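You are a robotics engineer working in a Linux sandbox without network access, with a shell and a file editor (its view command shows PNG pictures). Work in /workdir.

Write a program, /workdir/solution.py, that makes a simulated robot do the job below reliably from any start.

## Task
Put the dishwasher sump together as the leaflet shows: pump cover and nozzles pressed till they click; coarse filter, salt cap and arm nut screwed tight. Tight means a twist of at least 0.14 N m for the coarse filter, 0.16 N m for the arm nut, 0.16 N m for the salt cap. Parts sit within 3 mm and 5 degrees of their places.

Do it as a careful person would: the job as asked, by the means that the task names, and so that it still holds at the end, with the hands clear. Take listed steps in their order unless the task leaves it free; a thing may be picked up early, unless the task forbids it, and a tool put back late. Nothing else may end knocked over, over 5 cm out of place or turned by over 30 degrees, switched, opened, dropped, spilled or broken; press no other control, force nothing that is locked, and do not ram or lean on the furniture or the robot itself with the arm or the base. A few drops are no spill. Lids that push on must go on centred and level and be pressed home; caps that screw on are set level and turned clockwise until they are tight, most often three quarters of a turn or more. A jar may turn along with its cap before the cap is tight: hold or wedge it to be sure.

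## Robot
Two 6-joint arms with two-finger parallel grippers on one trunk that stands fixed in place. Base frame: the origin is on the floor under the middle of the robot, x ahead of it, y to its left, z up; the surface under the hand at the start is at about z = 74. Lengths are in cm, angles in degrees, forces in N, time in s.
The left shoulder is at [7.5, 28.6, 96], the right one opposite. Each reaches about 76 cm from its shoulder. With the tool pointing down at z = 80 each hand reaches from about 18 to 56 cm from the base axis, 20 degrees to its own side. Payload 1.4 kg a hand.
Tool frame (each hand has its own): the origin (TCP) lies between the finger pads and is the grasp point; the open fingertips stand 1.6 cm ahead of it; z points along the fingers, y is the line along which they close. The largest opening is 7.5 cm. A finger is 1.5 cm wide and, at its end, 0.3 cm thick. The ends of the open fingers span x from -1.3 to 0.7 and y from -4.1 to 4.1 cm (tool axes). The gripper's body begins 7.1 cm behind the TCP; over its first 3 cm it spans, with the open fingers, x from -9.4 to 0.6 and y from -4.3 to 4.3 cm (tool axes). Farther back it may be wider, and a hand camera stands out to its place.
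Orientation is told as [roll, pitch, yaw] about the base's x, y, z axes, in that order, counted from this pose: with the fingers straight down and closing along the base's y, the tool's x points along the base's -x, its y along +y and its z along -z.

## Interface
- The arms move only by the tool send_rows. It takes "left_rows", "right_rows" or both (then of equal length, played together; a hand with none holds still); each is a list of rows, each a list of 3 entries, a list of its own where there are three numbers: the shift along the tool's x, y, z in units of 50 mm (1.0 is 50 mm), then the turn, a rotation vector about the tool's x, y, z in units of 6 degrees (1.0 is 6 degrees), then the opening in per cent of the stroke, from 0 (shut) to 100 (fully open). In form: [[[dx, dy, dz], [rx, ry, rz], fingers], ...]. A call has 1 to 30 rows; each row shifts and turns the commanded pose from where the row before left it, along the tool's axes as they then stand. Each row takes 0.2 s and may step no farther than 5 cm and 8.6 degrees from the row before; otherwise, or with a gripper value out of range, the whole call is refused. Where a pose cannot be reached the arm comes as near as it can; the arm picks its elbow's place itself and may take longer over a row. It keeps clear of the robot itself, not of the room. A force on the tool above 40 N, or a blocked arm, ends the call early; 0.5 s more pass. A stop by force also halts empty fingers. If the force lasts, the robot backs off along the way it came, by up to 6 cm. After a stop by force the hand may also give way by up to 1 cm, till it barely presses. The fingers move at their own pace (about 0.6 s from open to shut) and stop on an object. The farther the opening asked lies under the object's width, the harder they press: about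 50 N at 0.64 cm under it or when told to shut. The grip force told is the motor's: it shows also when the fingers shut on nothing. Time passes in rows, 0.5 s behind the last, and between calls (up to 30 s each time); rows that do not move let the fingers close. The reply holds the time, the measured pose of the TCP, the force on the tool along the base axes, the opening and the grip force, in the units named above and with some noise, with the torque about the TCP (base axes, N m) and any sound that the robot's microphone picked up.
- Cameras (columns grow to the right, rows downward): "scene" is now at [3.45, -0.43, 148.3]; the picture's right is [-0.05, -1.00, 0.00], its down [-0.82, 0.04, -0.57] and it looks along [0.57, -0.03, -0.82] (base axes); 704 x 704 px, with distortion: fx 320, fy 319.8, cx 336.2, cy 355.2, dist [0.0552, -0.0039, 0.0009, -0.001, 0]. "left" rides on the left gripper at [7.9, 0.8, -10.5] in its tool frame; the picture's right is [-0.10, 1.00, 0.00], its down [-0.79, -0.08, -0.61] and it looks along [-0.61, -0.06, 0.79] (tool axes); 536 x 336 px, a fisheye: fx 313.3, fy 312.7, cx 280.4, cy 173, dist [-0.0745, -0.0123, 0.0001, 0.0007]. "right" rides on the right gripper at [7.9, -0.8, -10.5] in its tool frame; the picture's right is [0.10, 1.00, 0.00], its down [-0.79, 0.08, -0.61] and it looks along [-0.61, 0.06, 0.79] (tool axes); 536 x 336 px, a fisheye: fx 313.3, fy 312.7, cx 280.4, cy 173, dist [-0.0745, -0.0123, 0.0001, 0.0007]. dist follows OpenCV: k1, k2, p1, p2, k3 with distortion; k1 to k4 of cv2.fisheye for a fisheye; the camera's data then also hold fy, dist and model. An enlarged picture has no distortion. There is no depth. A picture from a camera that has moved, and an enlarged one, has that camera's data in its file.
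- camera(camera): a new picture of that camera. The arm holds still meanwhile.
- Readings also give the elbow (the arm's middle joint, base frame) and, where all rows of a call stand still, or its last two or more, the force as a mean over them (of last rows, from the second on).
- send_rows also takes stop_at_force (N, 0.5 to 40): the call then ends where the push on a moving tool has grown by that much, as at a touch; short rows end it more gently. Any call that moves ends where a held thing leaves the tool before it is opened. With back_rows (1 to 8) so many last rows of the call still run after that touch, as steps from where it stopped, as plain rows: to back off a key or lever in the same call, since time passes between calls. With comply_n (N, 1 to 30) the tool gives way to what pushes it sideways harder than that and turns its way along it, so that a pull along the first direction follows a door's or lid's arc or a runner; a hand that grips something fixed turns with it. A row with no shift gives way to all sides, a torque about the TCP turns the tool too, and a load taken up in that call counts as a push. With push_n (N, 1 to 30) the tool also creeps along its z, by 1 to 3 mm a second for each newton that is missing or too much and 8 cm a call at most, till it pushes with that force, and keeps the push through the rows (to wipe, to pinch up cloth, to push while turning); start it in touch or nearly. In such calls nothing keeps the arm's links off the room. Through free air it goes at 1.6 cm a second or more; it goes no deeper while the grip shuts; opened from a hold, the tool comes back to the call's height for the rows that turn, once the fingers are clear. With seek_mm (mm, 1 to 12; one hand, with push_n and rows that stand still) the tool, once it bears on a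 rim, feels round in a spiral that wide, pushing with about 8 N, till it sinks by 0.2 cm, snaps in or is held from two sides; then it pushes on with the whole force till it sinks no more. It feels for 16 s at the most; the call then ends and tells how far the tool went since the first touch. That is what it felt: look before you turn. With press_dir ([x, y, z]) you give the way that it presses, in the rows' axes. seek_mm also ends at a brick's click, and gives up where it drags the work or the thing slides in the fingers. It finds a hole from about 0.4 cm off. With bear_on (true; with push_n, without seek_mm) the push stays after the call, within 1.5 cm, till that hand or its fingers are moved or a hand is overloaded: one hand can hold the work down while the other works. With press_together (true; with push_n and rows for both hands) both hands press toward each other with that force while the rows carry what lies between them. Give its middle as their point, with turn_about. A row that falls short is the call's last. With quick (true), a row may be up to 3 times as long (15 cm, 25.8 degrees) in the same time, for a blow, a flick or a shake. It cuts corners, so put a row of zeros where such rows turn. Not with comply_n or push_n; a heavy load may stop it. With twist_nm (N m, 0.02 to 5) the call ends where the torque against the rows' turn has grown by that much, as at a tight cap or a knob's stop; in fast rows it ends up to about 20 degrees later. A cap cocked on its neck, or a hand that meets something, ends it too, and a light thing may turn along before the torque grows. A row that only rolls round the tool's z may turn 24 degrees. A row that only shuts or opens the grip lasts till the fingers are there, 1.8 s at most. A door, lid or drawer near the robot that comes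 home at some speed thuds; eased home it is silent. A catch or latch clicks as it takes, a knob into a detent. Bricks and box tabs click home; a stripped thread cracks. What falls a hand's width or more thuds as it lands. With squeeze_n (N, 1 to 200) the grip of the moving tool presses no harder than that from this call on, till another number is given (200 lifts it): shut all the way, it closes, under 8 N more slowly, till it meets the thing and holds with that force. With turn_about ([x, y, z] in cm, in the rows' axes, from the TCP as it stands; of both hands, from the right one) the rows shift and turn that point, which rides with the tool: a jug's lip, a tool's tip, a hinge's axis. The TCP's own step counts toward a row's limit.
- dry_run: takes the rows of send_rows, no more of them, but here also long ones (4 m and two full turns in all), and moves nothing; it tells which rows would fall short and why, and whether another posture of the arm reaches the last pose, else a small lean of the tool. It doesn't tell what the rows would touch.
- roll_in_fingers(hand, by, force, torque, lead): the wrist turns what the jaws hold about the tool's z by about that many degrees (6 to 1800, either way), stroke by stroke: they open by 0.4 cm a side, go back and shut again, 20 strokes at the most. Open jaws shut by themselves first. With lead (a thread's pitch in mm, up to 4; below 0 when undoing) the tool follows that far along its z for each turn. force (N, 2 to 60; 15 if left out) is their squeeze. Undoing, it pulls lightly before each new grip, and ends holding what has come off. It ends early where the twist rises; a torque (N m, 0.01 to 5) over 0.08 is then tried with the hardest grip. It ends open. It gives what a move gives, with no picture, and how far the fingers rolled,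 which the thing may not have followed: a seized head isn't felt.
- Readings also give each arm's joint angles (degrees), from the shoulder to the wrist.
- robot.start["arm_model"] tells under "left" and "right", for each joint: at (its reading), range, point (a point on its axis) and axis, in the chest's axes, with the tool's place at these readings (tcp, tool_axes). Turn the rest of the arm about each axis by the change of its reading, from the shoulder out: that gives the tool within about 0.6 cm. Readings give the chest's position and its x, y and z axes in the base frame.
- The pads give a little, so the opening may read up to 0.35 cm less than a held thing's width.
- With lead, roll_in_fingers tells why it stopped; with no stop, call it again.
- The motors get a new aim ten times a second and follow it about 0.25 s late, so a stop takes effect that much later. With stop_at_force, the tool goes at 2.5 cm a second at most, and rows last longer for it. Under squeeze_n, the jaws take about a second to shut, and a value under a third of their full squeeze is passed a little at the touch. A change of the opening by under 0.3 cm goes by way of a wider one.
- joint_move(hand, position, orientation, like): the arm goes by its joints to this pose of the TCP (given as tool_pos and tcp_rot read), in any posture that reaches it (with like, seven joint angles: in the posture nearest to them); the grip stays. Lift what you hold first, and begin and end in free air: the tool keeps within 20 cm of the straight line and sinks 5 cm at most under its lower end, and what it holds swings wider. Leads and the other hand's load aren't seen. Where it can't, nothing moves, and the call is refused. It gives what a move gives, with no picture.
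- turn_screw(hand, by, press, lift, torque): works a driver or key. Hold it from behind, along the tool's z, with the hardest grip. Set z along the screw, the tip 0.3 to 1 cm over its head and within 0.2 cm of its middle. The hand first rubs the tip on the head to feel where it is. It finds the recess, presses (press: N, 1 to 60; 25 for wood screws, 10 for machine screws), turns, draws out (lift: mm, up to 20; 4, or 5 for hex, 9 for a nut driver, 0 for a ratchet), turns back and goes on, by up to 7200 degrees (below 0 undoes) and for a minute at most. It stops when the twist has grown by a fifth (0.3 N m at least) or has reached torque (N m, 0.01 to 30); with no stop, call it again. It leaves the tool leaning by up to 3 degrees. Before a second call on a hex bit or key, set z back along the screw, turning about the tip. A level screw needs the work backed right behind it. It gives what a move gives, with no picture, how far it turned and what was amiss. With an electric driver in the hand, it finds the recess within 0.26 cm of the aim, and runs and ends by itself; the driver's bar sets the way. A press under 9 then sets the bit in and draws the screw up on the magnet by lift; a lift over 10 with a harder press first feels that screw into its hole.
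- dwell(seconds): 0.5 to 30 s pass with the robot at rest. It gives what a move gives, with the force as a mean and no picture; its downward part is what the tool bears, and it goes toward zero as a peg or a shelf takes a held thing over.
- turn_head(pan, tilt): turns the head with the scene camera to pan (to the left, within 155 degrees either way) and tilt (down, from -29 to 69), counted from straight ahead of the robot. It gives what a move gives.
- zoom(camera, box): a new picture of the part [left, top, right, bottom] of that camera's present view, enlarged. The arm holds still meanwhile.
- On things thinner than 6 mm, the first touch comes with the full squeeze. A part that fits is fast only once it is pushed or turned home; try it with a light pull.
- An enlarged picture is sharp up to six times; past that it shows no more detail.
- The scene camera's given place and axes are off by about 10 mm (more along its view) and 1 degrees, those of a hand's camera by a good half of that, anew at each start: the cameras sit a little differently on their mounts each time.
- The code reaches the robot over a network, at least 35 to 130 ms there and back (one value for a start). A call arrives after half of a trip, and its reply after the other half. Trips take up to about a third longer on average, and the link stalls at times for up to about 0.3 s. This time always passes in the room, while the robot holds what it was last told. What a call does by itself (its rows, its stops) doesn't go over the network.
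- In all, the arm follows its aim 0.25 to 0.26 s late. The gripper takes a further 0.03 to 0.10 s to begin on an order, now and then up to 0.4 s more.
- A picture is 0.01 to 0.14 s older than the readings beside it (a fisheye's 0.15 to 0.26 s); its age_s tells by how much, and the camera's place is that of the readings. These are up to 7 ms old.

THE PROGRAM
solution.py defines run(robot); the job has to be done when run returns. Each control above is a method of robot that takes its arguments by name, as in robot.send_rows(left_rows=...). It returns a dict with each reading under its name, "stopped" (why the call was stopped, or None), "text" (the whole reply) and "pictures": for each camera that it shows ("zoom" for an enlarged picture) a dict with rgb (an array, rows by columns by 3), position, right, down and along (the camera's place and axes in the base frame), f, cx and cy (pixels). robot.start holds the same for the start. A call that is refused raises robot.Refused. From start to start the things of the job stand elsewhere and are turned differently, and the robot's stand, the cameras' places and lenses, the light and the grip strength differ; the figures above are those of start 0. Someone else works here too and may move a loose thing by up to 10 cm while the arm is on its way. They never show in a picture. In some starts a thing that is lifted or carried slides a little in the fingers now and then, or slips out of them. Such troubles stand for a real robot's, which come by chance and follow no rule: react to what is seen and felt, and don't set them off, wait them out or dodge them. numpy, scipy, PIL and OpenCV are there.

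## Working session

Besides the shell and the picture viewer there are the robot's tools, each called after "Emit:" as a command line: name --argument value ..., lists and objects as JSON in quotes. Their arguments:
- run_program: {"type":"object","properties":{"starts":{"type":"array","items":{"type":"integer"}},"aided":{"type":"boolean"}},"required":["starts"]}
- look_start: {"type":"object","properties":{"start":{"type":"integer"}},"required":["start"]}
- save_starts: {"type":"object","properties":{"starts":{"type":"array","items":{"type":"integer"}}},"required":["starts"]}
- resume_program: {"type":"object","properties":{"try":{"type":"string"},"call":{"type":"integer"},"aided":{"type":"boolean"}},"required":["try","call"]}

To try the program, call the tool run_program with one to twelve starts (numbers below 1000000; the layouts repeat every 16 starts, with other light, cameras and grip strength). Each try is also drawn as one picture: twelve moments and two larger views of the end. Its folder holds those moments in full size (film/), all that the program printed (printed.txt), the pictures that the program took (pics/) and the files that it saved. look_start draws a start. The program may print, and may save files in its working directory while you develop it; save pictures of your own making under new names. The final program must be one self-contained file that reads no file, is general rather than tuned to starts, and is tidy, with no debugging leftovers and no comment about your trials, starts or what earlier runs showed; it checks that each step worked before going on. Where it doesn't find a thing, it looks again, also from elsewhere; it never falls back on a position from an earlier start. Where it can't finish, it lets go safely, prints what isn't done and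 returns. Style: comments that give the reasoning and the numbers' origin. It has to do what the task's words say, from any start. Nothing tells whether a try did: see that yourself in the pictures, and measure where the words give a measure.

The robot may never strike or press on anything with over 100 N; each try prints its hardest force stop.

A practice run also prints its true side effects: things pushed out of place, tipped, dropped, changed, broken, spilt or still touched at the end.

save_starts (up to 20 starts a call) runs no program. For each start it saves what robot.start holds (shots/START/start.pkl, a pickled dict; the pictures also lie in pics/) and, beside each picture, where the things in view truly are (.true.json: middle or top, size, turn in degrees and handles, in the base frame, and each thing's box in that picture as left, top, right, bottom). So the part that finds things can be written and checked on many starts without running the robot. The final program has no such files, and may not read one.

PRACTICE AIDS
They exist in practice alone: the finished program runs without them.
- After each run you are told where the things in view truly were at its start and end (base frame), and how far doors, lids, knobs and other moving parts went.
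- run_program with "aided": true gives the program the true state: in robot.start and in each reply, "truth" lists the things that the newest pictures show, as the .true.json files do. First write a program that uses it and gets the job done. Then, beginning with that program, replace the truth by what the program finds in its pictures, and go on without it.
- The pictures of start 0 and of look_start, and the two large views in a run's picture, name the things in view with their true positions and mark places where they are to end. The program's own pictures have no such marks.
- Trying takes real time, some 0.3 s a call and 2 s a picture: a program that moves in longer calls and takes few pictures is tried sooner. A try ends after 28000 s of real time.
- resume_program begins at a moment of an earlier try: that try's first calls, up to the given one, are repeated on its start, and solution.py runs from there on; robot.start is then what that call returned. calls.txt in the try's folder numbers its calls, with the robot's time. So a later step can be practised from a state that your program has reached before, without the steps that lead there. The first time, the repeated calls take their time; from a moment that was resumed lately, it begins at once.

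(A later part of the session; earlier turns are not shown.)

```bash
cd /workdir; cat src/90_hands.py; cat dev/lib.py; cat dev/full.py; cat dev/base.py
```

```text
# ----------------------------------------------------------------------------------------------
# Taking things and putting them down.
# ----------------------------------------------------------------------------------------------
STAGING = (29, 58, -49, 37)    # the part of the mat that is easy to reach and clear of the leaflet
EASY = 9                       # a plan that costs more is worth a second grasp
# Where a hand waits, and a second place: x, y, z, and yaw and pitch in degrees. They are as high as the
# wrist allows, and the camera has the sump and its own half of the mat beside the shut fingers.
POSTS = {"left": ((27, 48, 104, -13, 23), (23, 9, 104, -14, 16)),
         "right": ((23, -48, 104, 7, 21), (26, -15, 103, -12, 16))}


class Hands(Bench):
    def travel(self, arm, goal):
        arm.lag = np.zeros(6)
        if arm.astray:
            with contextlib.suppress(Mishap):
                arm.move(within_reach(arm, shifted(arm.pose, 4 * UP), 2.5))
            arm.renew_aim()
        arm.move(*way_to(arm, goal, self.models(arm.load)))

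    def to_post(self, arm, post):
        self.travel(arm, frame(leaning(*np.radians(post[3:])), post[:3]))

    def park(self, *arms):
        """High up and to the side, where an arm hides nothing and is in nobody's way."""
        for arm in arms:
            if norm(arm.pose[:3, 3] - POSTS[arm.side][0][:3]) > 4:
                self.to_post(arm, POSTS[arm.side][0])

    def other(self, arm):
        return self.arms["left" if arm.side == "right" else "right"]

    def take_turn(self, arm):
        """Gets the other arm out of the way and, the first time, this one to know its error at the sump."""
        self.park(self.other(arm))
        middle = self.sump.pose[:3, 3]
        # From 11 cm short of the sump and 18 cm up, the camera sees all of it beside the fingers.
        for turn, pitch in ((0, 16), (25, 24), (-20, 20), (10, 12)):
            if sum(norm(read[:3, 3] - middle) < 25 for read, _, _ in arm.error.sightings) >= 2:
                return
            yaw, arm.opening = arm.bearing(middle) + turn * DEG * np.sign(arm.base[1]), OPEN
            self.travel(arm, frame(leaning(yaw, pitch * DEG), middle + turned(yaw) @ (-11, 0, 18)))
            self.sight_sump(arm)

    def close_on(self, arm, thing, goal, width):
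        """Brings the open fingers the last of the way and shuts them, again if the hand jumps at that.

        If they hold something too wide, that is what lies under the grip, and they try a little higher."""
        opening = arm.opening
        for leeway in (0.3, 0.35, 0.42, 0.5):
            for _ in range(3):
                arm.make_up(goal[:3, 3], turn=0.5)
                arm.move(goal, stride=0.2)
                if np.abs(offset(arm.pose, goal)[:3]).max() < 0.16:
                    break
            arm.shut(goal)
            note("  shut", arm.width, width, _, offset(arm.pose, goal) * U)
            if arm.width < width - 0.5:
                break
            if arm.width > width + (0.4 if thing.stray else 0.1):
                goal = shifted(goal, 0.2 * UP)
            elif thing.fast or abs(arm.pose[2, 3] - goal[2, 3]) < leeway:
                return
            arm.opening = opening
            arm.play([arm.aim])
        raise Mishap(f"the fingers missed the {thing.name}")

    def take_hold(self, plan, thing):
        """Comes down on the thing, looking twice on the way, and shuts the fingers on it."""
        if not plan.arm:
            raise Mishap(f"no hand can get at the {thing.name}")
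        arm, wide = plan.arm, plan.width + 2 * PLAY
        self.take_turn(arm)
        thing.tried += ((thing.pose @ plan.grasp)[:3, :3],)

        def over(height):
            return within_reach(arm, shifted(thing.pose @ plan.grasp, way_out(thing.pose @ plan.grasp) * height))

        depth = min(apply(thing.pose, thing.shape.hull)[:, 2].max() - apply(over(0), TIPS)[:, 2].min(), 4)
        roomy = gaps(hand_balls(min(OPEN, wide + 2)), [over(depth + 0.6)], self.models(thing)).min() > 0
        arm.opening = wider = min(OPEN, wide + 2 * roomy)    # the wider, the less the fingers hide
        self.travel(arm, over(depth + 2))
        for margin, height, opening, turn in ((1.5, depth + 0.6, wider, 0.7), (0.4, min(depth, 0.5), wide, 0.3)):
            if not self.sight_loose(arm, thing, margin):
                # The first time it has most likely been moved; the second, it does not lie as was thought.
                thing.stray |= len(thing.tried) > 1 and thing in self.loose
                raise Mishap(f"the {thing.name} is not where it was")
            arm.make_up(over(0)[:3, 3], turn=turn)
            arm.opening = min(OPEN, opening)
            arm.move(over(height), stride=0.3)
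        self.close_on(arm, thing, over(0), plan.width)
        arm.load, arm.hold, arm.grasp = thing, inv(arm.pose) @ thing.pose, plan.grasp

    def lift(self, arm, height):
        way = UP if arm.load else way_out(arm.pose)
        arm.move(within_reach(arm, shifted(arm.pose, way * height)), stride=0.7, squeeze_n=200)

    def pick(self, plan, thing):
        note("PICK", thing.name, plan.arm.side, plan.cost, np.arccos(-(thing.pose @ plan.grasp)[2, 2]) / DEG, thing.pose[:3, 3])
        self.take_hold(plan, thing)
        self.lift(plan.arm, 2.5)
        self.sight_load(plan.arm)
        thing.stray = False

    def sink(self, arm, seat, height, turn=0.3):
        """One stage of the way down the seat's axis. Gives the height that the load got to."""
        arm.make_up(arm.held[:3, 3], turn=turn)
        stride = np.clip(abs(arm.held[2, 3] - seat[2, 3] - height) / 4, 0.08, 0.5)
        arm.move(within_reach(arm, shifted(seat, UP * height) @ inv(arm.hold)), stride=stride)
        note("   sink %.2f" % height, offset(arm.held, seat) * U)
        return arm.held[2, 3] - seat[2, 3]

    def bear(self, arm, seat, push, rub=0.0):
        """Presses the load down, rubbing it to and fro along a star. Gives the height it got to."""
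        here = shifted(seat, UP * (arm.held[2, 3] - seat[2, 3]))
        way = [shifted(here, turned(angle) @ (rub, 0, 0)) for angle in np.arange(7 if rub else 0) * 154 * DEG]
        arm.move(*[pose @ inv(arm.hold) for pose in (here, *way, here)], push=push, stride=0.3, rest=1)
        note("   bear", push, offset(arm.held, seat) * U, arm.force)
        return arm.held[2, 3] - seat[2, 3]

    def let_go(self, arm):
        arm.load.pose = arm.held
        arm.release()
        self.lift(arm, 4)

    def free_place(self, arm, thing, held_at, width, drawback=lambda pose: 0):
        """A clear place on the mat for the thing in this grasp: (drawback, pose), the least of a few."""
        others, options = self.models(thing), []
        spots = grid(STAGING, 2.5)
        # Near where the thing is, and about 42 cm out, where the hand can lean every way.
        order = norm(spots - thing.centre, axis=1) + 2 * np.abs(norm((spots - arm.base)[:, :2], axis=1) - 42)
        for spot in spots[np.argsort(order)]:
            poses = upright(*spot) @ TURNS
            poses = poses[gaps(balls_of(thing)[::3], poses, others, floor=-np.inf).min(1) > 2.9]
            if not len(poses):
                continue
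            costs = strain(arm, poses @ held_at, width + 2 * PLAY, others)
            for index in np.argsort(costs)[:7 if thing.period else 1:2]:
                if costs[index] < np.inf:
                    later = drawback(poses[index])
                    options.append((later + costs[index] / 3, len(options), later, poses[index]))
            if len(options) > (8 if options and min(options)[2] < EASY else 40):
                break
        return min(options)[2:] if options else (np.inf, None)

    def open_spots(self, arm, thing):
        """Yields the three spots on the mat that have most room and let the hand lean every way."""
        spots = grid(STAGING, 2.5)
        out = (spots - arm.base) * (1, 1, 0)
        room = np.full(len(spots), 3.0)
        for centres, radius in ((spots + UP, 13), (spots + 10 * UP - 15 * unit(out), 7)):    # the thing's, the wrist's
            balls = np.c_[centres, np.full(len(spots), radius)]
            room = np.minimum(room, gaps(balls, [np.eye(4)], [*self.models(thing), TRUNK], -np.inf)[0])
        merit = room - ((norm(out, axis=1) - 39) / 4) ** 2
        for _ in range(3):
            yield spots[merit.argmax()]
            merit[norm(spots - spots[merit.argmax()], axis=1) < 8] = -np.inf

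    def put_down(self, arm, place):
        thing, shape = arm.load, arm.load.shape
        note("PUT", thing.name, place[:3, 3], yaw_of(place) / DEG, tilt_of(place) / DEG)
        self.travel(arm, shifted(place, UP * 2.5) @ inv(arm.hold))
        if not thing.stray:
            self.sight_load(arm)
        self.sink(arm, place, 1.3, turn=0.8)
        height = self.sink(arm, place, 0.5)
        # So far from the last sighting the table's height is unsure by half a centimetre: it is felt for.
        for _ in range(5):
            before, height = height, self.bear(arm, place, 2.5)
            if before - height < 0.08 and height < 0.4 or height < -0.7:
                break
        self.let_go(arm)
        if thing.stray or tilt_of(place) > 10 * DEG:
            # It has toppled into place, and is looked for afresh.
            thing.stray = True
            return
        thing.pose = shape.lying(turned(yaw_of(place)), np.array([*thing.centre[:2], TABLE]))
        if not self.sight_loose(arm, thing, 0.8):
            thing.stray = True
            raise Mishap(f"the {thing.name} did not stay where it was put")

    def next_move(self, thing, seat, screwed):
        """What to do toward getting the thing on its seat: (plan, what it takes, where that is put).

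        Far parts can only be reached with the hand laid too flat for seating them, so they are
        first brought nearer; and a part that stands in the hand's way is first set aside."""
        arms, others = self.arms.values(), self.models(thing)
        direct = planned(arms, thing, thing.pose, others, seat, screwed)
        options = [(direct.cost, 0, direct, thing, None)]
        if direct.cost > EASY:
            fetch = planned(arms, thing, thing.pose, others)
            if fetch.arm:
                later, place = self.free_place(fetch.arm, thing, fetch.grasp, fetch.width,
                                               lambda pose: planned(arms, thing, pose, others, seat, screwed).cost)
                options.append((max(fetch.cost, later) + 3, 1, fetch, thing, place))
        for rank, spots in enumerate(zip(*(self.open_spots(arm, thing) for arm in arms)) if thing.stray else ()):
            for arm, spot in zip(arms, spots) if min(options)[0] > 2 * EASY * (1 + rank) else ():
                plan, place = righting(arm, thing, spot, others)
                options.append((plan.cost, len(options), plan, thing, place))
        for other in self.loose if min(options)[0] > 2 * EASY else ():
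            if other is thing or not other.grips or other.pose is None or norm(other.centre - thing.centre) > 28:
                continue
            rest = self.models(thing, other)
            if planned(arms, thing, thing.pose, rest).cost + EASY > min(options)[0]:
                continue
            away = planned(arms, other, other.pose, self.models(other))
            if away.arm:
                later, place = self.free_place(
                    away.arm, other, away.grasp, away.width,
                    lambda pose: planned(arms, thing, thing.pose, [*rest, (other.shape, pose)]).cost)
                options.append((max(away.cost, later) + EASY, len(options), away, other, place))
        note("options", [(round(o[0], 1), o[3].name) for o in options])
        if min(options)[0] == np.inf:
            raise Mishap(f"no hand can get at the {thing.name}")
        return min(options)[2:]
import sys,contextlib,itertools,collections,functools,dataclasses; sys.path.insert(0,'/workdir/dev'); sys.path.insert(0,'/workdir')
from base import *
from mont import mont
from scipy.spatial.transform import Rotation
from scipy.linalg import block_diag
_F=[None]
def note(*a): print(*[round(float(x),3) if isinstance(x,(float,np.floating)) else x for x in a],flush=True,file=_F[0])
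U=np.array([1,1,1,57.3,57.3,57.3])
for _f in sorted(glob.glob('/workdir/src/*.py')): exec(compile(open(_f).read(),_f,'exec'))
def told(p): return frame(Rotation.from_matrix(np.array([p['right'],p['down'],p['along']]).T).as_matrix(),p['position'])
def rgbpic(p): p=dict(p); p['rgb']=cv2.imread(p['file'])[...,::-1].copy(); return p
def draw(v,pts,col=(0,0,255),im=None,s=1):
    if im is None: im=cv2.resize(v.rgb[...,::-1].copy(),None,fx=s,fy=s,interpolation=cv2.INTER_CUBIC)
    for u in v.pixels(pts): cv2.circle(im,tuple(np.clip(((u+.5)*s-.5)*16,-1e6,1e6).astype(int).tolist()),10,col,-1,cv2.LINE_AA,4)
    return im
_n=[0]; _R=[None]
def dump(views,thing,fit,others):
    if _R[0] is None: return
    for v in views:
        _n[0]+=1
        im=draw(v,v.edges([(thing.shape,fit.pose)],others)[0]); cv2.drawContours(im,cv2.findContours(v.blind,cv2.RETR_LIST,cv2.CHAIN_APPROX_SIMPLE)[0],-1,(255,128,0),1)
        cv2.imwrite(f'fit_{_R[0].n:04d}_{_n[0]:03d}_{thing.name.replace(" ","")}.jpg',im)
        with open('fits.pkl','ab') as f: pickle.dump(dict(n=_R[0].n,k=_n[0],name=thing.name,png=cv2.imencode('.png',v.rgb)[1],f=v.f,c=v.centre,pose=v.pose,blind=cv2.imencode('.png',v.blind)[1],fit=tuple(fit),others={t.name:t.pose for t in _R[0].job.things.values() if t.pose is not None and t is not thing}),f)
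def fits(run):
    if not os.path.exists(run+'/fits.pkl'): return
    with open(run+'/fits.pkl','rb') as f:
        while True:
            try: yield pickle.load(f)
            except EOFError: return
def viewof(d):
    v=View(dict(rgb=cv2.imdecode(d['png'],1),f=d['f'],cx=d['c'][0]+.5,cy=d['c'][1]+.5),d['pose']); v.blind=cv2.imdecode(d['blind'],0); return v
def checkpoint(J,tag):
    d=dict(eye=J.eye,lens=J.lens,things={n:t.pose for n,t in J.things.items()},loose=[t.name for t in J.loose],fast=[t.name for t in J.things.values() if t.fast],left=J.left,arms={h:{k:(v.name if k=='load' and v else v) for k,v in a.__dict__.items() if k not in('robot','reply')} for h,a in J.arms.items()})
    pickle.dump(d,open(f'ck_{J.robot.n}.pkl','wb')); note('CK',J.robot.n,tag,'t=%.0f cpu=%.0f sim=%.0f'%(time.time()-J.t0,time.process_time(),J.robot.last.get('time_s',0)))
def make(cls,robot,resume=None):
    R=Logged(robot); _R[0]=R; _F[0]=open('notes.txt','w')
    if resume:
        st=pickle.load(open('/workdir/shots/0/start.pkl','rb')); R.start={**st,**{k:v for k,v in robot.start.items() if k!='pictures'}}
    J=cls(R); R.job=J; J.t0=time.time()
    if resume:
        d=pickle.load(open(glob.glob(f'/workdir/runs/{resume[0]}*/ck_{resume[1]}.pkl')[0],'rb')); R.n=resume[1]; J.eye,J.lens=d['eye'],d['lens']
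        for n,p in d['things'].items(): J.things[n].pose=p
        J.loose=[J.things[n] for n in d['loose']]; J.left=len(d['loose'])
        for n in d['fast']: J.things[n].fast=True
        for h,a in J.arms.items():
            a.__dict__.update(d['arms'][h]); a.load=a.load and J.things[a.load]
    return J
def extra(r): return [l for l in r['text'].split('\n') if not l.startswith(('left_','right_','time_s','chest','head','left joints','right joints','stops so far'))]

def truth(r,thing):
    T=[t for t in r.get("truth",[]) if thing.name.startswith(t["name"])]
    if thing.pose is not None: T=sorted(T,key=lambda t:norm(t['centre']-thing.centre))[:1]
    return [(t["centre"], t["foot_top_z"], t["tilt"], t["yaw"]) for t in T]

def packed(v): return v and dict(png=cv2.imencode('.png',v.rgb)[1],f=v.f,c=v.centre,pose=v.pose,blind=cv2.imencode('.png',v.blind)[1],mat=v.mat)
def stray_note(J,kind,v,thing,centre,found,wide=None,before=None):
    T=truth(J.robot.last,thing); T=sorted(T,key=lambda t:norm(t[0]-centre))[:1]
    note('  ',kind,J.robot.n,centre,*['%.2f%s%d'%(s,np.round(apply(p,thing.shape.middle),1),tilt_of(p)/DEG) for s,p in found[:3]],'true',[(t[0],t[2]) for t in T])
    im=draw(v,v.edges([(thing.shape,found[0][1])],J.models())[0]) if found else v.rgb[...,::-1]
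    cv2.imwrite(f'stray_{J.robot.n:04d}_{kind}.jpg',im)
    with open('stray.pkl','ab') as f: pickle.dump(dict(n=J.robot.n,kind=kind,name=thing.name,view=packed(v),wide=packed(wide),before=before,centre=centre,found=found,truth=T,others={t.name:t.pose for t in J.things.values() if t.pose is not None}),f)
def strays(run):
    with open('/workdir/runs/'+run+'/stray.pkl','rb') as f:
        while True:
            try: yield pickle.load(f)
            except EOFError: return
def unpacked(d):
    v=viewof(d); v.mat=d['mat']; return v
import sys; sys.path.insert(0,'/workdir/dev')
from lib import *
def run(robot):
    make(Job,robot).run()
import cv2, numpy as np, time, os, sys, pickle, json, glob
from scipy.spatial.transform import Rotation as Rot
np.set_printoptions(precision=2,suppress=True,linewidth=170)
R0=np.diag([-1.,1,-1])
def rot(rpy): return Rot.from_euler('xyz',rpy,degrees=True).as_matrix()@R0
def expm(v): return cv2.Rodrigues(np.asarray(v,float))[0]
def logm(R): return Rot.from_matrix(R).as_rotvec()
def frame(R=None,p=(0,0,0)):
    T=np.eye(4)
    if R is not None: T[:3,:3]=R[:3,:3]
    T[:3,3]=p; return T
inv=np.linalg.inv
class Logged:
    """logs every call and reply (without rgb)"""
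    def __init__(s,robot):
        s.r=robot; s.start=robot.start; s.Refused=robot.Refused; s.f=open('log.pkl','wb'); s.n=0; s.put('start',{},robot.start)
    def put(s,name,k,r):
        r=dict(r); r['pictures']={c:{a:b for a,b in p.items() if a!='rgb'} for c,p in r.get('pictures',{}).items()}
        pickle.dump((s.n,name,k,r),s.f); s.f.flush()
    def __getattr__(s,name):
        def f(**k):
            r=getattr(s.r,name)(**k); s.last=r; s.n+=1; s.put(name,k,r); return r
        return f
def load(run):
    L=[]
    with open(run+'/log.pkl','rb') as f:
        while True:
            try: L.append(pickle.load(f))
            except EOFError: break
    files=sorted(glob.glob(run+'/pics/*.png'),key=lambda x:int(os.path.basename(x).split('_')[0]))
    n=sum(len(e[3]['pictures']) for e in L[1:])
    files=files[len(files)-n:]; i=0
    for e in L[1:]:
        for p in e[3]['pictures'].values():
            p['file']=files[i]; i+=1
    return L
class Kin:
    def __init__(s,start,h):
        m=start['arm_model'][h]; j=[0,1,3,4,5,6]; c=np.array(start['chest position'])
        s.at=np.radians(m['at'])[j]; s.rng=np.radians(m['range'])[j]; s.pt=np.array(m['point'])[j]+c
        s.ax=np.array(m['axis'])[j]; s.ax/=np.linalg.norm(s.ax,axis=1)[:,None]
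        u,_,v=np.linalg.svd(np.array(m['tool_axes']).T); s.T0=frame(u@v,np.array(m['tcp'])+c)
    def fk(s,q,jac=False):
        T=np.eye(4); A=[];P=[]
        for a,p,d in zip(s.ax,s.pt,q-s.at):
            A.append(T[:3,:3]@a); P.append(T[:3,:3]@p+T[:3,3]); R=expm(a*d); T=T@frame(R,p-R@p)
        T=T@s.T0
        if not jac: return T
        A=np.array(A); return T,np.vstack([np.cross(A,T[:3,3]-np.array(P)).T,A.T])
    def ik(s,G,q):
        q=np.array(q)
        for i in range(40):
            T,J=s.fk(q,True); e=np.r_[G[:3,3]-T[:3,3],20*logm(G[:3,:3]@T[:3,:3].T)]; J[3:]*=20
            if np.abs(e).max()<1e-4: break
            d=np.linalg.solve(J.T@J+0.05*np.eye(6),J.T@e); q=np.clip(q+d*min(1,0.4/np.abs(d).max()),*s.rng.T)
        return q,np.linalg.norm(e)
class Simple:
    def __init__(s,robot):
        s.r=Logged(robot); s.last=robot.start; s.kin={h:Kin(robot.start,h) for h in('left','right')}; s.cmd={h:s.pose(h) for h in s.kin}; s.g={h:100 for h in s.kin}
    def pose(s,h): return frame(rot(s.last[h+'_tcp_rot']),s.last[h+'_tool_pos'])
    def q(s,h): return np.radians(s.last[h+'_joint angles'])[[0,1,3,4,5,6]]
    def path(s,h,Ts,**k):
        for i in range(0,len(Ts),30):
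            rows=[]
            for T in Ts[i:i+30]:
                D=inv(s.cmd[h])@T; s.cmd[h]=T; rows.append([list(D[:3,3]/5),list(np.degrees(logm(D[:3,:3]))/6),s.g[h]])
            s.last=s.r.send_rows(**{h+'_rows':rows},**k)
            if s.last['stopped']: print('STOPPED',s.last['stopped']); s.cmd[h]=s.pose(h); break
        return s.last
    def go(s,h,G,step=2.5,**k):
        A=s.cmd[h]; rv=logm(A[:3,:3].T@G[:3,:3]); d=G[:3,3]-A[:3,3]
        n=int(max(np.linalg.norm(d)/step,np.degrees(np.linalg.norm(rv))/7))+1
        return s.path(h,[frame(A[:3,:3]@expm(rv*t),A[:3,3]+d*t) for t in np.arange(1,n+1)/n],**k)
def tool(h,p,tilt,roll):
    b=np.array([6,30 if h=='left' else -30]); az=np.arctan2(p[1]-b[1],p[0]-b[0])
    return frame(expm([0,0,az])@expm([0,-np.radians(tilt),0])@expm([0,0,np.radians(roll)])@R0,p)
```

Emit:
run_program --starts '[2003,3001,3004,456780,567891,890124,0,1,2,5,6,7]' --aided true

```text
start 2003: the program ran to its end; ended at 111 s after 42 calls; force stops 0; side effects: none; picture: runs/036_start2003/film.png
truly, at the start (base frame, cm): pump impeller middle [38.3, -30.4, 76.3], turned -84.0 degrees; valve ball middle [39.8, -45.5, 76.0], turned 6.0 degrees; flat sieve middle [38.2, 20.3, 76.0], turned -104.0 degrees; fine filter middle [60.7, 15.3, 77.0], turned -93.0 degrees; thrust ring middle [38.8, -35.8, 75.7], turned -84.0 degrees; nozzle arm middle [64.8, -34.7, 75.0], turned -86.0 degrees; pump cover middle [73.0, 21.4, 75.5], turned -105.0 degrees; coarse filter middle [56.6, 23.4, 77.6], turned -72.0 degrees; arm nut middle [39.3, -40.9, 76.0], turned -84.0 degrees; yellow nozzle middle [32.8, -40.7, 75.6], turned -84.0 degrees; green nozzle middle [31.8, -30.7, 75.6], turned -84.0 degrees; green nozzle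 middle [33.3, -45.7, 75.6], turned -84.0 degrees; yellow nozzle middle [32.3, -35.7, 75.6], turned -84.0 degrees; salt cap middle [66.6, -51.8, 74.9], turned -72.0 degrees; sieve rest middle [38.5, 21.5, 74.7], turned -104.0 degrees; peg board middle [36.5, -37.8, 74.9], turned -84.0 degrees
truly, at the end (base frame, cm): pump impeller middle [38.3, -30.4, 76.3], turned -84.0 degrees; valve ball middle [39.8, -45.5, 76.0], turned 6.0 degrees; flat sieve middle [38.2, 20.3, 76.0], turned -104.0 degrees; fine filter middle [60.7, 15.3, 77.0], turned -93.0 degrees; thrust ring middle [38.8, -35.8, 75.7], turned -84.0 degrees; nozzle arm middle [64.8, -34.7, 75.0], turned -86.0 degrees; pump cover middle [73.0, 21.4, 75.5], turned -105.0 degrees; coarse filter middle [56.6, 23.4, 77.6], turned -72.0 degrees; arm nut middle [39.3, -40.9, 76.0], turned -84.0 degrees; yellow nozzle middle [32.8, -40.7, 75.6], turned -84.0 degrees; green nozzle middle [31.8, -30.7, 75.6], turned -84.0 degrees; green nozzle middle [33.3, -45.7, 75.6], turned -84.0 degrees; yellow nozzle middle [32.3, -35.7, 75.6], turned -84.0 degrees; salt cap middle [66.6, -51.8, 74.9], turned -72.0 degrees; marker ball middle [42.0, 55.0, 76.5], turned -90.0 degrees; brass thumb nut middle [44.5, 49.5, 75.7], turned -90.0 degrees
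sump [0.1 1.4 0.7] leaf [ 81. -11.] cpu 97

start 3001: the program ran to its end; ended at 110 s after 42 calls; force stops 0; side effects: none; picture: runs/036_start3001/film.png
truly, at the start (base frame, cm): pump impeller middle [43.4, -33.8, 76.3], turned -108.0 degrees; valve ball middle [38.7, -48.3, 76.0], turned -18.0 degrees; flat sieve middle [39.1, 24.9, 76.0], turned -97.0 degrees; fine filter middle [63.0, 12.4, 77.0], turned -118.0 degrees; thrust ring middle [41.7, -39.0, 75.7], turned -108.0 degrees; nozzle arm middle [61.6, -36.0, 75.0], turned -82.0 degrees; pump cover middle [68.2, 34.1, 75.5], turned -80.0 degrees; coarse filter middle [58.5, 22.8, 77.6], turned -81.0 degrees; arm nut middle [40.1, -43.9, 76.0], turned -108.0 degrees; yellow nozzle middle [34.2, -41.1, 75.6], turned -108.0 degrees; green nozzle middle [37.3, -31.6, 75.6], turned -108.0 degrees; green nozzle middle [32.7, -45.8, 75.6], turned -108.0 degrees; yellow nozzle middle [35.7, -36.3, 75.6], turned -108.0 degrees; salt cap middle [68.6, -50.9, 74.9], turned -79.0 degrees; sieve rest middle [39.3, 26.1, 74.7], turned -97.0 degrees; peg board middle [38.8, -39.9, 74.9], turned -108.0 degrees
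truly, at the end (base frame, cm): pump impeller middle [43.4, -33.8, 76.3], turned -108.0 degrees; valve ball middle [38.7, -48.3, 76.0], turned -18.0 degrees; flat sieve middle [39.1, 24.9, 76.0], turned -97.0 degrees; fine filter middle [63.0, 12.4, 77.0], turned -118.0 degrees; thrust ring middle [41.7, -39.0, 75.7], turned -108.0 degrees; nozzle arm middle [61.6, -36.0, 75.0], turned -82.0 degrees; pump cover middle [68.2, 34.1, 75.5], turned -80.0 degrees; coarse filter middle [58.5, 22.8, 77.6], turned -81.0 degrees; arm nut middle [40.1, -43.9, 76.0], turned -108.0 degrees; yellow nozzle middle [34.2, -41.1, 75.6], turned -108.0 degrees; green nozzle middle [37.3, -31.6, 75.6], turned -108.0 degrees; green nozzle middle [32.7, -45.8, 75.6], turned -108.0 degrees; yellow nozzle middle [35.7, -36.3, 75.6], turned -108.0 degrees; salt cap middle [68.6, -50.9, 74.9], turned -79.0 degrees; marker ball middle [42.0, 55.0, 76.5], turned -90.0 degrees; brass thumb nut middle [44.5, 49.5, 75.7], turned -90.0 degrees
sump [ 0.1 -0.1 -0.3] leaf [ 81. -12.] cpu 90

start 3004: the program ran to its end; ended at 112 s after 43 calls; force stops 0; side effects: none; picture: runs/036_start3004/film.png
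truly, at the start (base frame, cm): pump impeller middle [51.4, -31.0, 76.3], turned -113.0 degrees; valve ball middle [45.4, -44.9, 76.0], turned -23.0 degrees; flat sieve middle [40.2, 26.2, 76.0], turned -62.0 degrees; fine filter middle [59.7, 14.9, 77.0], turned -58.0 degrees; thrust ring middle [49.2, -35.9, 75.7], turned -113.0 degrees; nozzle arm middle [59.5, -37.0, 75.0], turned -90.0 degrees; pump cover middle [66.0, 28.6, 75.5], turned -64.0 degrees; coarse filter middle [72.8, 12.5, 77.6], turned -80.0 degrees; arm nut middle [47.2, -40.7, 76.0], turned -113.0 degrees; yellow nozzle middle [41.6, -37.3, 75.6], turned -113.0 degrees; green nozzle middle [45.5, -28.1, 75.6], turned -113.0 degrees; green nozzle middle [39.6, -41.9, 75.6], turned -113.0 degrees; yellow nozzle middle [43.5, -32.7, 75.6], turned -113.0 degrees; salt cap middle [69.2, -53.2, 74.9], turned -91.0 degrees; sieve rest middle [39.6, 27.3, 74.7], turned -62.0 degrees; peg board middle [46.2, -36.6, 74.9], turned -113.0 degrees
truly, at the end (base frame, cm): pump impeller middle [51.4, -31.0, 76.3], turned -113.0 degrees; valve ball middle [45.4, -44.9, 76.0], turned -23.0 degrees; flat sieve middle [40.2, 26.2, 76.0], turned -62.0 degrees; fine filter middle [59.7, 14.9, 77.0], turned -58.0 degrees; thrust ring middle [49.2, -35.9, 75.7], turned -113.0 degrees; nozzle arm middle [59.5, -37.0, 75.0], turned -90.0 degrees; pump cover middle [66.0, 28.6, 75.5], turned -64.0 degrees; coarse filter middle [72.8, 12.5, 77.6], turned -80.0 degrees; arm nut middle [47.2, -40.7, 76.0], turned -113.0 degrees; yellow nozzle middle [41.6, -37.3, 75.6], turned -113.0 degrees; green nozzle middle [45.5, -28.1, 75.6], turned -113.0 degrees; green nozzle middle [39.6, -41.9, 75.6], turned -113.0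 degrees; yellow nozzle middle [43.5, -32.7, 75.6], turned -113.0 degrees; salt cap middle [69.2, -53.2, 74.9], turned -91.0 degrees; marker ball middle [42.0, 55.0, 76.5], turned -90.0 degrees; brass thumb nut middle [44.5, 49.5, 75.7], turned -90.0 degrees
sump [ 0.1 -0.2 -0.2] leaf [ 71. -19.] cpu 89

start 456780: the program ran to its end; ended at 113 s after 43 calls; force stops 0; side effects: none; picture: runs/036_start456780/film.png
truly, at the start (base frame, cm): pump impeller middle [51.4, -31.0, 76.3], turned -113.0 degrees; valve ball middle [45.4, -44.9, 76.0], turned -23.0 degrees; flat sieve middle [40.2, 26.2, 76.0], turned -62.0 degrees; fine filter middle [59.7, 14.9, 77.0], turned -58.0 degrees; thrust ring middle [49.2, -35.9, 75.7], turned -113.0 degrees; nozzle arm middle [59.5, -37.0, 75.0], turned -90.0 degrees; pump cover middle [66.0, 28.6, 75.5], turned -64.0 degrees; coarse filter middle [72.8, 12.5, 77.6], turned -80.0 degrees; arm nut middle [47.2, -40.7, 76.0], turned -113.0 degrees; yellow nozzle middle [41.6, -37.3, 75.6], turned -113.0 degrees; green nozzle middle [45.5, -28.1, 75.6], turned -113.0 degrees; green nozzle middle [39.6, -41.9, 75.6], turned -113.0 degrees; yellow nozzle middle [43.5, -32.7, 75.6], turned -113.0 degrees; salt cap middle [69.2, -53.2, 74.9], turned -91.0 degrees; sieve rest middle [39.6, 27.3, 74.7], turned -62.0 degrees; peg board middle [46.2, -36.6, 74.9], turned -113.0 degrees
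truly, at the end (base frame, cm): pump impeller middle [51.4, -31.0, 76.3], turned -113.0 degrees; valve ball middle [45.4, -44.9, 76.0], turned -23.0 degrees; flat sieve middle [40.2, 26.2, 76.0], turned -62.0 degrees; fine filter middle [59.7, 14.9, 77.0], turned -58.0 degrees; thrust ring middle [49.2, -35.9, 75.7], turned -113.0 degrees; nozzle arm middle [59.5, -37.0, 75.0], turned -90.0 degrees; pump cover middle [66.0, 28.6, 75.5], turned -64.0 degrees; coarse filter middle [72.8, 12.5, 77.6], turned -80.0 degrees; arm nut middle [47.2, -40.7, 76.0], turned -113.0 degrees; yellow nozzle middle [41.6, -37.3, 75.6], turned -113.0 degrees; green nozzle middle [45.5, -28.1, 75.6], turned -113.0 degrees; green nozzle middle [39.6, -41.9, 75.6], turned -113.0 degrees; yellow nozzle middle [43.5, -32.7, 75.6], turned -113.0 degrees; salt cap middle [69.2, -53.2, 74.9], turned -91.0 degrees; marker ball middle [42.0, 55.0, 76.5], turned -90.0 degrees; brass thumb nut middle [44.5, 49.5, 75.7], turned -90.0 degrees
sump [ 0.1 -0.2 -0.1] leaf [ 71. -19.] cpu 95

start 567891: the program ran to its end; ended at 114 s after 43 calls; force stops 0; side effects: none; picture: runs/036_start567891/film.png
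truly, at the start (base frame, cm): pump impeller middle [38.3, -30.4, 76.3], turned -84.0 degrees; valve ball middle [39.8, -45.5, 76.0], turned 6.0 degrees; flat sieve middle [38.2, 20.3, 76.0], turned -104.0 degrees; fine filter middle [60.7, 15.3, 77.0], turned -93.0 degrees; thrust ring middle [38.8, -35.8, 75.7], turned -84.0 degrees; nozzle arm middle [64.8, -34.7, 75.0], turned -86.0 degrees; pump cover middle [73.0, 21.4, 75.5], turned -105.0 degrees; coarse filter middle [56.6, 23.4, 77.6], turned -72.0 degrees; arm nut middle [39.3, -40.9, 76.0], turned -84.0 degrees; yellow nozzle middle [32.8, -40.7, 75.6], turned -84.0 degrees; green nozzle middle [31.8, -30.7, 75.6], turned -84.0 degrees; green nozzle middle [33.3, -45.7, 75.6], turned -84.0 degrees; yellow nozzle middle [32.3, -35.7, 75.6], turned -84.0 degrees; salt cap middle [66.6, -51.8, 74.9], turned -72.0 degrees; peg board middle [36.5, -37.8, 74.9], turned -84.0 degrees; sieve rest middle [38.5, 21.5, 74.7], turned -104.0 degrees
truly, at the end (base frame, cm): pump impeller middle [38.3, -30.4, 76.3], turned -84.0 degrees; valve ball middle [39.8, -45.5, 76.0], turned 6.0 degrees; flat sieve middle [38.2, 20.3, 76.0], turned -104.0 degrees; fine filter middle [60.7, 15.3, 77.0], turned -93.0 degrees; thrust ring middle [38.8, -35.8, 75.7], turned -84.0 degrees; nozzle arm middle [64.8, -34.7, 75.0], turned -86.0 degrees; pump cover middle [73.0, 21.4, 75.5], turned -105.0 degrees; coarse filter middle [56.6, 23.4, 77.6], turned -72.0 degrees; arm nut middle [39.3, -40.9, 76.0], turned -84.0 degrees; yellow nozzle middle [32.8, -40.7, 75.6], turned -84.0 degrees; green nozzle middle [31.8, -30.7, 75.6], turned -84.0 degrees; green nozzle middle [33.3, -45.7, 75.6], turned -84.0 degrees; yellow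 nozzle middle [32.3, -35.7, 75.6], turned -84.0 degrees; salt cap middle [66.6, -51.8, 74.9], turned -72.0 degrees; marker ball middle [42.0, 55.0, 76.5], turned -90.0 degrees; brass thumb nut middle [44.5, 49.5, 75.7], turned -90.0 degrees
sump [0.1 1.4 0.7] leaf [ 81. -11.] cpu 97

start 890124: the program ran to its end; ended at 110 s after 43 calls; force stops 0; side effects: none; picture: runs/036_start890124/film.png
truly, at the start (base frame, cm): pump impeller middle [51.4, -31.0, 76.3], turned -113.0 degrees; valve ball middle [45.4, -44.9, 76.0], turned -23.0 degrees; flat sieve middle [40.2, 26.2, 76.0], turned -62.0 degrees; fine filter middle [59.7, 14.9, 77.0], turned -58.0 degrees; thrust ring middle [49.2, -35.9, 75.7], turned -113.0 degrees; nozzle arm middle [59.5, -37.0, 75.0], turned -90.0 degrees; pump cover middle [66.0, 28.6, 75.5], turned -64.0 degrees; coarse filter middle [72.8, 12.5, 77.6], turned -80.0 degrees; arm nut middle [47.2, -40.7, 76.0], turned -113.0 degrees; yellow nozzle middle [41.6, -37.3, 75.6], turned -113.0 degrees; green nozzle middle [45.5, -28.1, 75.6], turned -113.0 degrees; green nozzle middle [39.6, -41.9, 75.6], turned -113.0 degrees; yellow nozzle middle [43.5, -32.7, 75.6], turned -113.0 degrees; salt cap middle [69.2, -53.2, 74.9], turned -91.0 degrees; sieve rest middle [39.6, 27.3, 74.7], turned -62.0 degrees; peg board middle [46.2, -36.6, 74.9], turned -113.0 degrees
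truly, at the end (base frame, cm): pump impeller middle [51.4, -31.0, 76.3], turned -113.0 degrees; valve ball middle [45.4, -44.9, 76.0], turned -23.0 degrees; flat sieve middle [40.2, 26.2, 76.0], turned -62.0 degrees; fine filter middle [59.7, 14.9, 77.0], turned -58.0 degrees; thrust ring middle [49.2, -35.9, 75.7], turned -113.0 degrees; nozzle arm middle [59.5, -37.0, 75.0], turned -90.0 degrees; pump cover middle [66.0, 28.6, 75.5], turned -64.0 degrees; coarse filter middle [72.8, 12.5, 77.6], turned -80.0 degrees; arm nut middle [47.2, -40.7, 76.0], turned -113.0 degrees; yellow nozzle middle [41.6, -37.3, 75.6], turned -113.0 degrees; green nozzle middle [45.5, -28.1, 75.6], turned -113.0 degrees; green nozzle middle [39.6, -41.9, 75.6], turned -113.0 degrees; yellow nozzle middle [43.5, -32.7, 75.6], turned -113.0 degrees; salt cap middle [69.2, -53.2, 74.9], turned -91.0 degrees; marker ball middle [42.0, 55.0, 76.5], turned -90.0 degrees; brass thumb nut middle [44.5, 49.5, 75.7], turned -90.0 degrees
sump [ 0.1 -0.2 -0.2] leaf [ 71. -19.] cpu 86

start 0: the program ran to its end; ended at 109 s after 43 calls; force stops 0; side effects: none; picture: runs/036_start0/film.png
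truly, at the start (base frame, cm): pump impeller middle [50.5, -33.1, 76.3], turned -122.0 degrees; valve ball middle [42.4, -45.9, 76.0], turned -32.0 degrees; flat sieve middle [38.6, 21.3, 76.0], turned -75.0 degrees; fine filter middle [61.1, 14.2, 77.0], turned -69.0 degrees; thrust ring middle [47.6, -37.7, 75.7], turned -122.0 degrees; nozzle arm middle [61.9, -36.5, 75.0], turned -97.0 degrees; pump cover middle [54.2, 32.6, 75.5], turned -100.0 degrees; coarse filter middle [69.3, 22.9, 77.6], turned -91.0 degrees; arm nut middle [44.9, -42.1, 76.0], turned -122.0 degrees; yellow nozzle middle [39.8, -37.8, 75.6], turned -122.0 degrees; green nozzle middle [45.2, -29.4, 75.6], turned -122.0 degrees; green nozzle middle [37.2, -42.0, 75.6], turned -122.0 degrees; yellow nozzle middle [42.5, -33.6, 75.6], turned -122.0 degrees; salt cap middle [69.5, -41.3, 74.9], turned -96.0 degrees; sieve rest middle [38.3, 22.5, 74.7], turned -75.0 degrees; peg board middle [44.6, -37.8, 74.9], turned -122.0 degrees
truly, at the end (base frame, cm): pump impeller middle [50.5, -33.1, 76.3], turned -122.0 degrees; valve ball middle [42.4, -45.9, 76.0], turned -32.0 degrees; flat sieve middle [38.6, 21.3, 76.0], turned -75.0 degrees; fine filter middle [61.1, 14.2, 77.0], turned -69.0 degrees; thrust ring middle [47.6, -37.7, 75.7], turned -122.0 degrees; nozzle arm middle [61.9, -36.5, 75.0], turned -97.0 degrees; pump cover middle [54.2, 32.6, 75.5], turned -100.0 degrees; coarse filter middle [69.3, 22.9, 77.6], turned -91.0 degrees; arm nut middle [44.9, -42.1, 76.0], turned -122.0 degrees; yellow nozzle middle [39.8, -37.8, 75.6], turned -122.0 degrees; green nozzle middle [45.2, -29.4, 75.6], turned -122.0 degrees; green nozzle middle [37.2, -42.0, 75.6], turned -122.0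 degrees; yellow nozzle middle [42.5, -33.6, 75.6], turned -122.0 degrees; salt cap middle [69.5, -41.3, 74.9], turned -96.0 degrees; marker ball middle [42.0, 55.0, 76.5], turned -90.0 degrees; brass thumb nut middle [44.5, 49.5, 75.7], turned -90.0 degrees
sump [ 0.1 -0.5 -0.4] leaf [76. -9.] cpu 98

start 1: the program ran to its end; ended at 107 s after 42 calls; force stops 0; side effects: none; picture: runs/036_start1/film.png
truly, at the start (base frame, cm): pump impeller middle [38.2, -27.7, 76.3], turned -54.0 degrees; valve ball middle [47.1, -40.0, 76.0], turned 36.0 degrees; flat sieve middle [39.1, 18.4, 76.0], turned -80.0 degrees; fine filter middle [56.9, 11.4, 77.0], turned -103.0 degrees; thrust ring middle [41.3, -32.1, 75.7], turned -54.0 degrees; nozzle arm middle [60.3, -36.1, 75.0], turned -68.0 degrees; pump cover middle [60.2, 35.3, 75.5], turned -88.0 degrees; coarse filter middle [56.9, 19.6, 77.6], turned -60.0 degrees; arm nut middle [44.4, -36.3, 76.0], turned -54.0 degrees; yellow nozzle middle [38.6, -39.4, 75.6], turned -54.0 degrees; green nozzle middle [32.7, -31.3, 75.6], turned -54.0 degrees; green nozzle middle [41.5, -43.4, 75.6], turned -54.0 degrees; yellow nozzle middle [35.7, -35.3, 75.6], turned -54.0 degrees; salt cap middle [69.7, -50.4, 74.9], turned -90.0 degrees; peg board middle [40.4, -35.0, 74.9], turned -54.0 degrees; brass thumb nut middle [44.5, 49.5, 75.7], turned -90.0 degrees
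truly, at the end (base frame, cm): pump impeller middle [38.2, -27.7, 76.3], turned -54.0 degrees; valve ball middle [47.1, -40.0, 76.0], turned 36.0 degrees; flat sieve middle [39.1, 18.4, 76.0], turned -80.0 degrees; fine filter middle [56.9, 11.4, 77.0], turned -103.0 degrees; thrust ring middle [41.3, -32.1, 75.7], turned -54.0 degrees; nozzle arm middle [60.3, -36.1, 75.0], turned -68.0 degrees; pump cover middle [60.2, 35.3, 75.5], turned -88.0 degrees; coarse filter middle [56.9, 19.6, 77.6], turned -60.0 degrees; arm nut middle [44.4, -36.3, 76.0], turned -54.0 degrees; yellow nozzle middle [38.6, -39.4, 75.6], turned -54.0 degrees; green nozzle middle [32.7, -31.3, 75.6], turned -54.0 degrees; green nozzle middle [41.5, -43.4, 75.6], turned -54.0 degrees; yellow nozzle middle [35.7, -35.3, 75.6], turned -54.0 degrees; salt cap middle [69.7, -50.4, 74.9], turned -90.0 degrees; marker ball middle [42.0, 55.0, 76.5], turned -90.0 degrees; brass thumb nut middle [44.5, 49.5, 75.7], turned -90.0 degrees
sump [-0.  -0.3 -0.2] leaf [74. -2.] cpu 100

start 2: the program ran to its end; ended at 113 s after 43 calls; force stops 0; side effects: none; picture: runs/036_start2/film.png
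truly, at the start (base frame, cm): pump impeller middle [43.2, -28.7, 76.3], turned -79.0 degrees; valve ball middle [46.2, -43.6, 76.0], turned 11.0 degrees; flat sieve middle [38.2, 21.5, 76.0], turned -74.0 degrees; fine filter middle [59.8, 13.2, 77.0], turned -102.0 degrees; thrust ring middle [44.2, -34.0, 75.7], turned -79.0 degrees; nozzle arm middle [62.8, -28.2, 75.0], turned -83.0 degrees; pump cover middle [65.8, 32.4, 75.5], turned -64.0 degrees; coarse filter middle [54.9, 24.0, 77.6], turned -107.0 degrees; arm nut middle [45.3, -39.1, 76.0], turned -79.0 degrees; yellow nozzle middle [38.7, -39.5, 75.6], turned -79.0 degrees; green nozzle middle [36.7, -29.7, 75.6], turned -79.0 degrees; green nozzle middle [39.7, -44.4, 75.6], turned -79.0 degrees; yellow nozzle middle [37.7, -34.6, 75.6], turned -79.0 degrees; salt cap middle [63.0, -54.1, 74.9], turned -65.0 degrees; peg board middle [42.1, -36.2, 74.9], turned -79.0 degrees; sieve rest middle [37.9, 22.7, 74.7], turned -74.0 degrees
truly, at the end (base frame, cm): pump impeller middle [43.2, -28.7, 76.3], turned -79.0 degrees; valve ball middle [46.2, -43.6, 76.0], turned 11.0 degrees; flat sieve middle [38.2, 21.5, 76.0], turned -74.0 degrees; fine filter middle [59.8, 13.2, 77.0], turned -102.0 degrees; thrust ring middle [44.2, -34.0, 75.7], turned -79.0 degrees; nozzle arm middle [62.8, -28.2, 75.0], turned -83.0 degrees; pump cover middle [65.8, 32.4, 75.5], turned -64.0 degrees; coarse filter middle [54.9, 24.0, 77.6], turned -107.0 degrees; arm nut middle [45.3, -39.1, 76.0], turned -79.0 degrees; yellow nozzle middle [38.7, -39.5, 75.6], turned -79.0 degrees; green nozzle middle [36.7, -29.7, 75.6], turned -79.0 degrees; green nozzle middle [39.7, -44.4, 75.6], turned -79.0 degrees; yellow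 nozzle middle [37.7, -34.6, 75.6], turned -79.0 degrees; salt cap middle [63.0, -54.1, 74.9], turned -65.0 degrees; marker ball middle [42.0, 55.0, 76.5], turned -90.0 degrees; brass thumb nut middle [44.5, 49.5, 75.7], turned -90.0 degrees
sump [ 0.   0.1 -0. ] leaf [79.  6.] cpu 105

start 5: the program ran to its end; ended at 108 s after 43 calls; force stops 0; side effects: none; picture: runs/036_start5/film.png
truly, at the start (base frame, cm): pump impeller middle [42.2, -33.9, 76.3], turned -57.0 degrees; valve ball middle [50.5, -46.6, 76.0], turned 33.0 degrees; flat sieve middle [39.5, 25.2, 76.0], turned -58.0 degrees; fine filter middle [56.8, 11.6, 77.0], turned -102.0 degrees; thrust ring middle [45.2, -38.4, 75.7], turned -57.0 degrees; nozzle arm middle [59.9, -36.6, 75.0], turned -92.0 degrees; pump cover middle [74.9, 29.5, 75.5], turned -105.0 degrees; coarse filter middle [70.5, 15.8, 77.6], turned -114.0 degrees; arm nut middle [48.0, -42.8, 76.0], turned -57.0 degrees; yellow nozzle middle [42.0, -45.5, 75.6], turned -57.0 degrees; green nozzle middle [36.6, -37.1, 75.6], turned -57.0 degrees; green nozzle middle [44.8, -49.7, 75.6], turned -57.0 degrees; yellow nozzle middle [39.3, -41.3, 75.6], turned -57.0 degrees; salt cap middle [67.5, -49.0, 74.9], turned -124.0 degrees; sieve rest middle [38.8, 26.2, 74.7], turned -58.0 degrees; peg board middle [44.0, -41.3, 74.9], turned -57.0 degrees
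truly, at the end (base frame, cm): pump impeller middle [42.2, -33.9, 76.3], turned -57.0 degrees; valve ball middle [50.5, -46.6, 76.0], turned 33.0 degrees; flat sieve middle [39.5, 25.2, 76.0], turned -58.0 degrees; fine filter middle [56.8, 11.6, 77.0], turned -102.0 degrees; thrust ring middle [45.2, -38.4, 75.7], turned -57.0 degrees; nozzle arm middle [59.9, -36.6, 75.0], turned -92.0 degrees; pump cover middle [74.9, 29.5, 75.5], turned -105.0 degrees; coarse filter middle [70.5, 15.8, 77.6], turned -114.0 degrees; arm nut middle [48.0, -42.8, 76.0], turned -57.0 degrees; yellow nozzle middle [42.0, -45.5, 75.6], turned -57.0 degrees; green nozzle middle [36.6, -37.1, 75.6], turned -57.0 degrees; green nozzle middle [44.8, -49.7, 75.6], turned -57.0 degrees; yellow nozzle middle [39.3, -41.3, 75.6], turned -57.0 degrees; salt cap middle [67.5, -49.0, 74.9], turned -124.0 degrees; marker ball middle [42.0, 55.0, 76.5], turned -90.0 degrees; brass thumb nut middle [44.5, 49.5, 75.7], turned -90.0 degrees
sump [0.3 0.4 0.1] leaf [ 75. -15.] cpu 96

start 6: the program ran to its end; ended at 112 s after 43 calls; force stops 0; side effects: none; picture: runs/036_start6/film.png
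truly, at the start (base frame, cm): pump impeller middle [40.8, -30.0, 76.3], turned -92.0 degrees; valve ball middle [40.2, -45.2, 76.0], turned -2.0 degrees; flat sieve middle [34.9, 10.5, 76.0], turned -107.0 degrees; fine filter middle [61.8, 12.8, 77.0], turned -58.0 degrees; thrust ring middle [40.6, -35.4, 75.7], turned -92.0 degrees; nozzle arm middle [56.3, -35.6, 75.0], turned -123.0 degrees; pump cover middle [59.2, 21.7, 75.5], turned -86.0 degrees; coarse filter middle [51.2, 19.1, 77.6], turned -51.0 degrees; arm nut middle [40.4, -40.6, 76.0], turned -92.0 degrees; yellow nozzle middle [33.9, -39.4, 75.6], turned -92.0 degrees; green nozzle middle [34.3, -29.4, 75.6], turned -92.0 degrees; green nozzle middle [33.7, -44.4, 75.6], turned -92.0 degrees; yellow nozzle middle [34.1, -34.4, 75.6], turned -92.0 degrees; salt cap middle [63.5, -54.0, 74.9], turned -82.0 degrees; sieve rest middle [35.2, 11.7, 74.7], turned -107.0 degrees; peg board middle [38.0, -37.1, 74.9], turned -92.0 degrees
truly, at the end (base frame, cm): pump impeller middle [40.8, -30.0, 76.3], turned -92.0 degrees; valve ball middle [40.2, -45.2, 76.0], turned -2.0 degrees; flat sieve middle [34.9, 10.5, 76.0], turned -107.0 degrees; fine filter middle [61.8, 12.8, 77.0], turned -58.0 degrees; thrust ring middle [40.6, -35.4, 75.7], turned -92.0 degrees; nozzle arm middle [56.3, -35.6, 75.0], turned -123.0 degrees; pump cover middle [59.2, 21.7, 75.5], turned -86.0 degrees; coarse filter middle [51.2, 19.1, 77.6], turned -51.0 degrees; arm nut middle [40.4, -40.6, 76.0], turned -92.0 degrees; yellow nozzle middle [33.9, -39.4, 75.6], turned -92.0 degrees; green nozzle middle [34.3, -29.4, 75.6], turned -92.0 degrees; green nozzle middle [33.7, -44.4, 75.6], turned -92.0 degrees; yellow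 nozzle middle [34.1, -34.4, 75.6], turned -92.0 degrees; salt cap middle [63.5, -54.0, 74.9], turned -82.0 degrees; marker ball middle [42.0, 55.0, 76.5], turned -90.0 degrees; brass thumb nut middle [44.5, 49.5, 75.7], turned -90.0 degrees
sump [ 0.1  0.  -0.2] leaf [ 75. -20.] cpu 102

start 7: the program ran to its end; ended at 109 s after 43 calls; force stops 0; side effects: none; picture: runs/036_start7/film.png
truly, at the start (base frame, cm): pump impeller middle [44.4, -32.5, 76.3], turned -101.0 degrees; valve ball middle [41.5, -47.5, 76.0], turned -11.0 degrees; flat sieve middle [41.9, 24.2, 76.0], turned -98.0 degrees; fine filter middle [64.7, 9.9, 77.0], turned -61.0 degrees; thrust ring middle [43.4, -37.8, 75.7], turned -101.0 degrees; nozzle arm middle [62.3, -32.5, 75.0], turned -98.0 degrees; pump cover middle [59.8, 31.8, 75.5], turned -108.0 degrees; coarse filter middle [56.4, 23.1, 77.6], turned -126.0 degrees; arm nut middle [42.4, -42.9, 76.0], turned -101.0 degrees; yellow nozzle middle [36.2, -40.8, 75.6], turned -101.0 degrees; green nozzle middle [38.1, -31.0, 75.6], turned -101.0 degrees; green nozzle middle [35.2, -45.7, 75.6], turned -101.0 degrees; yellow nozzle middle [37.1, -35.9, 75.6], turned -101.0 degrees; salt cap middle [65.0, -50.3, 74.9], turned -100.0 degrees; peg board middle [40.6, -39.1, 74.9], turned -101.0 degrees; sieve rest middle [42.0, 25.5, 74.7], turned -98.0 degrees
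truly, at the end (base frame, cm): pump impeller middle [44.4, -32.5, 76.3], turned -101.0 degrees; valve ball middle [41.5, -47.5, 76.0], turned -11.0 degrees; flat sieve middle [41.9, 24.2, 76.0], turned -98.0 degrees; fine filter middle [64.7, 9.9, 77.0], turned -61.0 degrees; thrust ring middle [43.4, -37.8, 75.7], turned -101.0 degrees; nozzle arm middle [62.3, -32.5, 75.0], turned -98.0 degrees; pump cover middle [59.8, 31.8, 75.5], turned -108.0 degrees; coarse filter middle [56.4, 23.1, 77.6], turned -126.0 degrees; arm nut middle [42.4, -42.9, 76.0], turned -101.0 degrees; yellow nozzle middle [36.2, -40.8, 75.6], turned -101.0 degrees; green nozzle middle [38.1, -31.0, 75.6], turned -101.0 degrees; green nozzle middle [35.2, -45.7, 75.6], turned -101.0 degrees; yellow nozzle middle [37.1, -35.9, 75.6], turned -101.0 degrees; salt cap middle [65.0, -50.3, 74.9], turned -100.0 degrees; marker ball middle [42.0, 55.0, 76.5], turned -90.0 degrees; brass thumb nut middle [44.5, 49.5, 75.7], turned -90.0 degrees
sump [0.3 0.8 0.5] leaf [81.  4.] cpu 90
```

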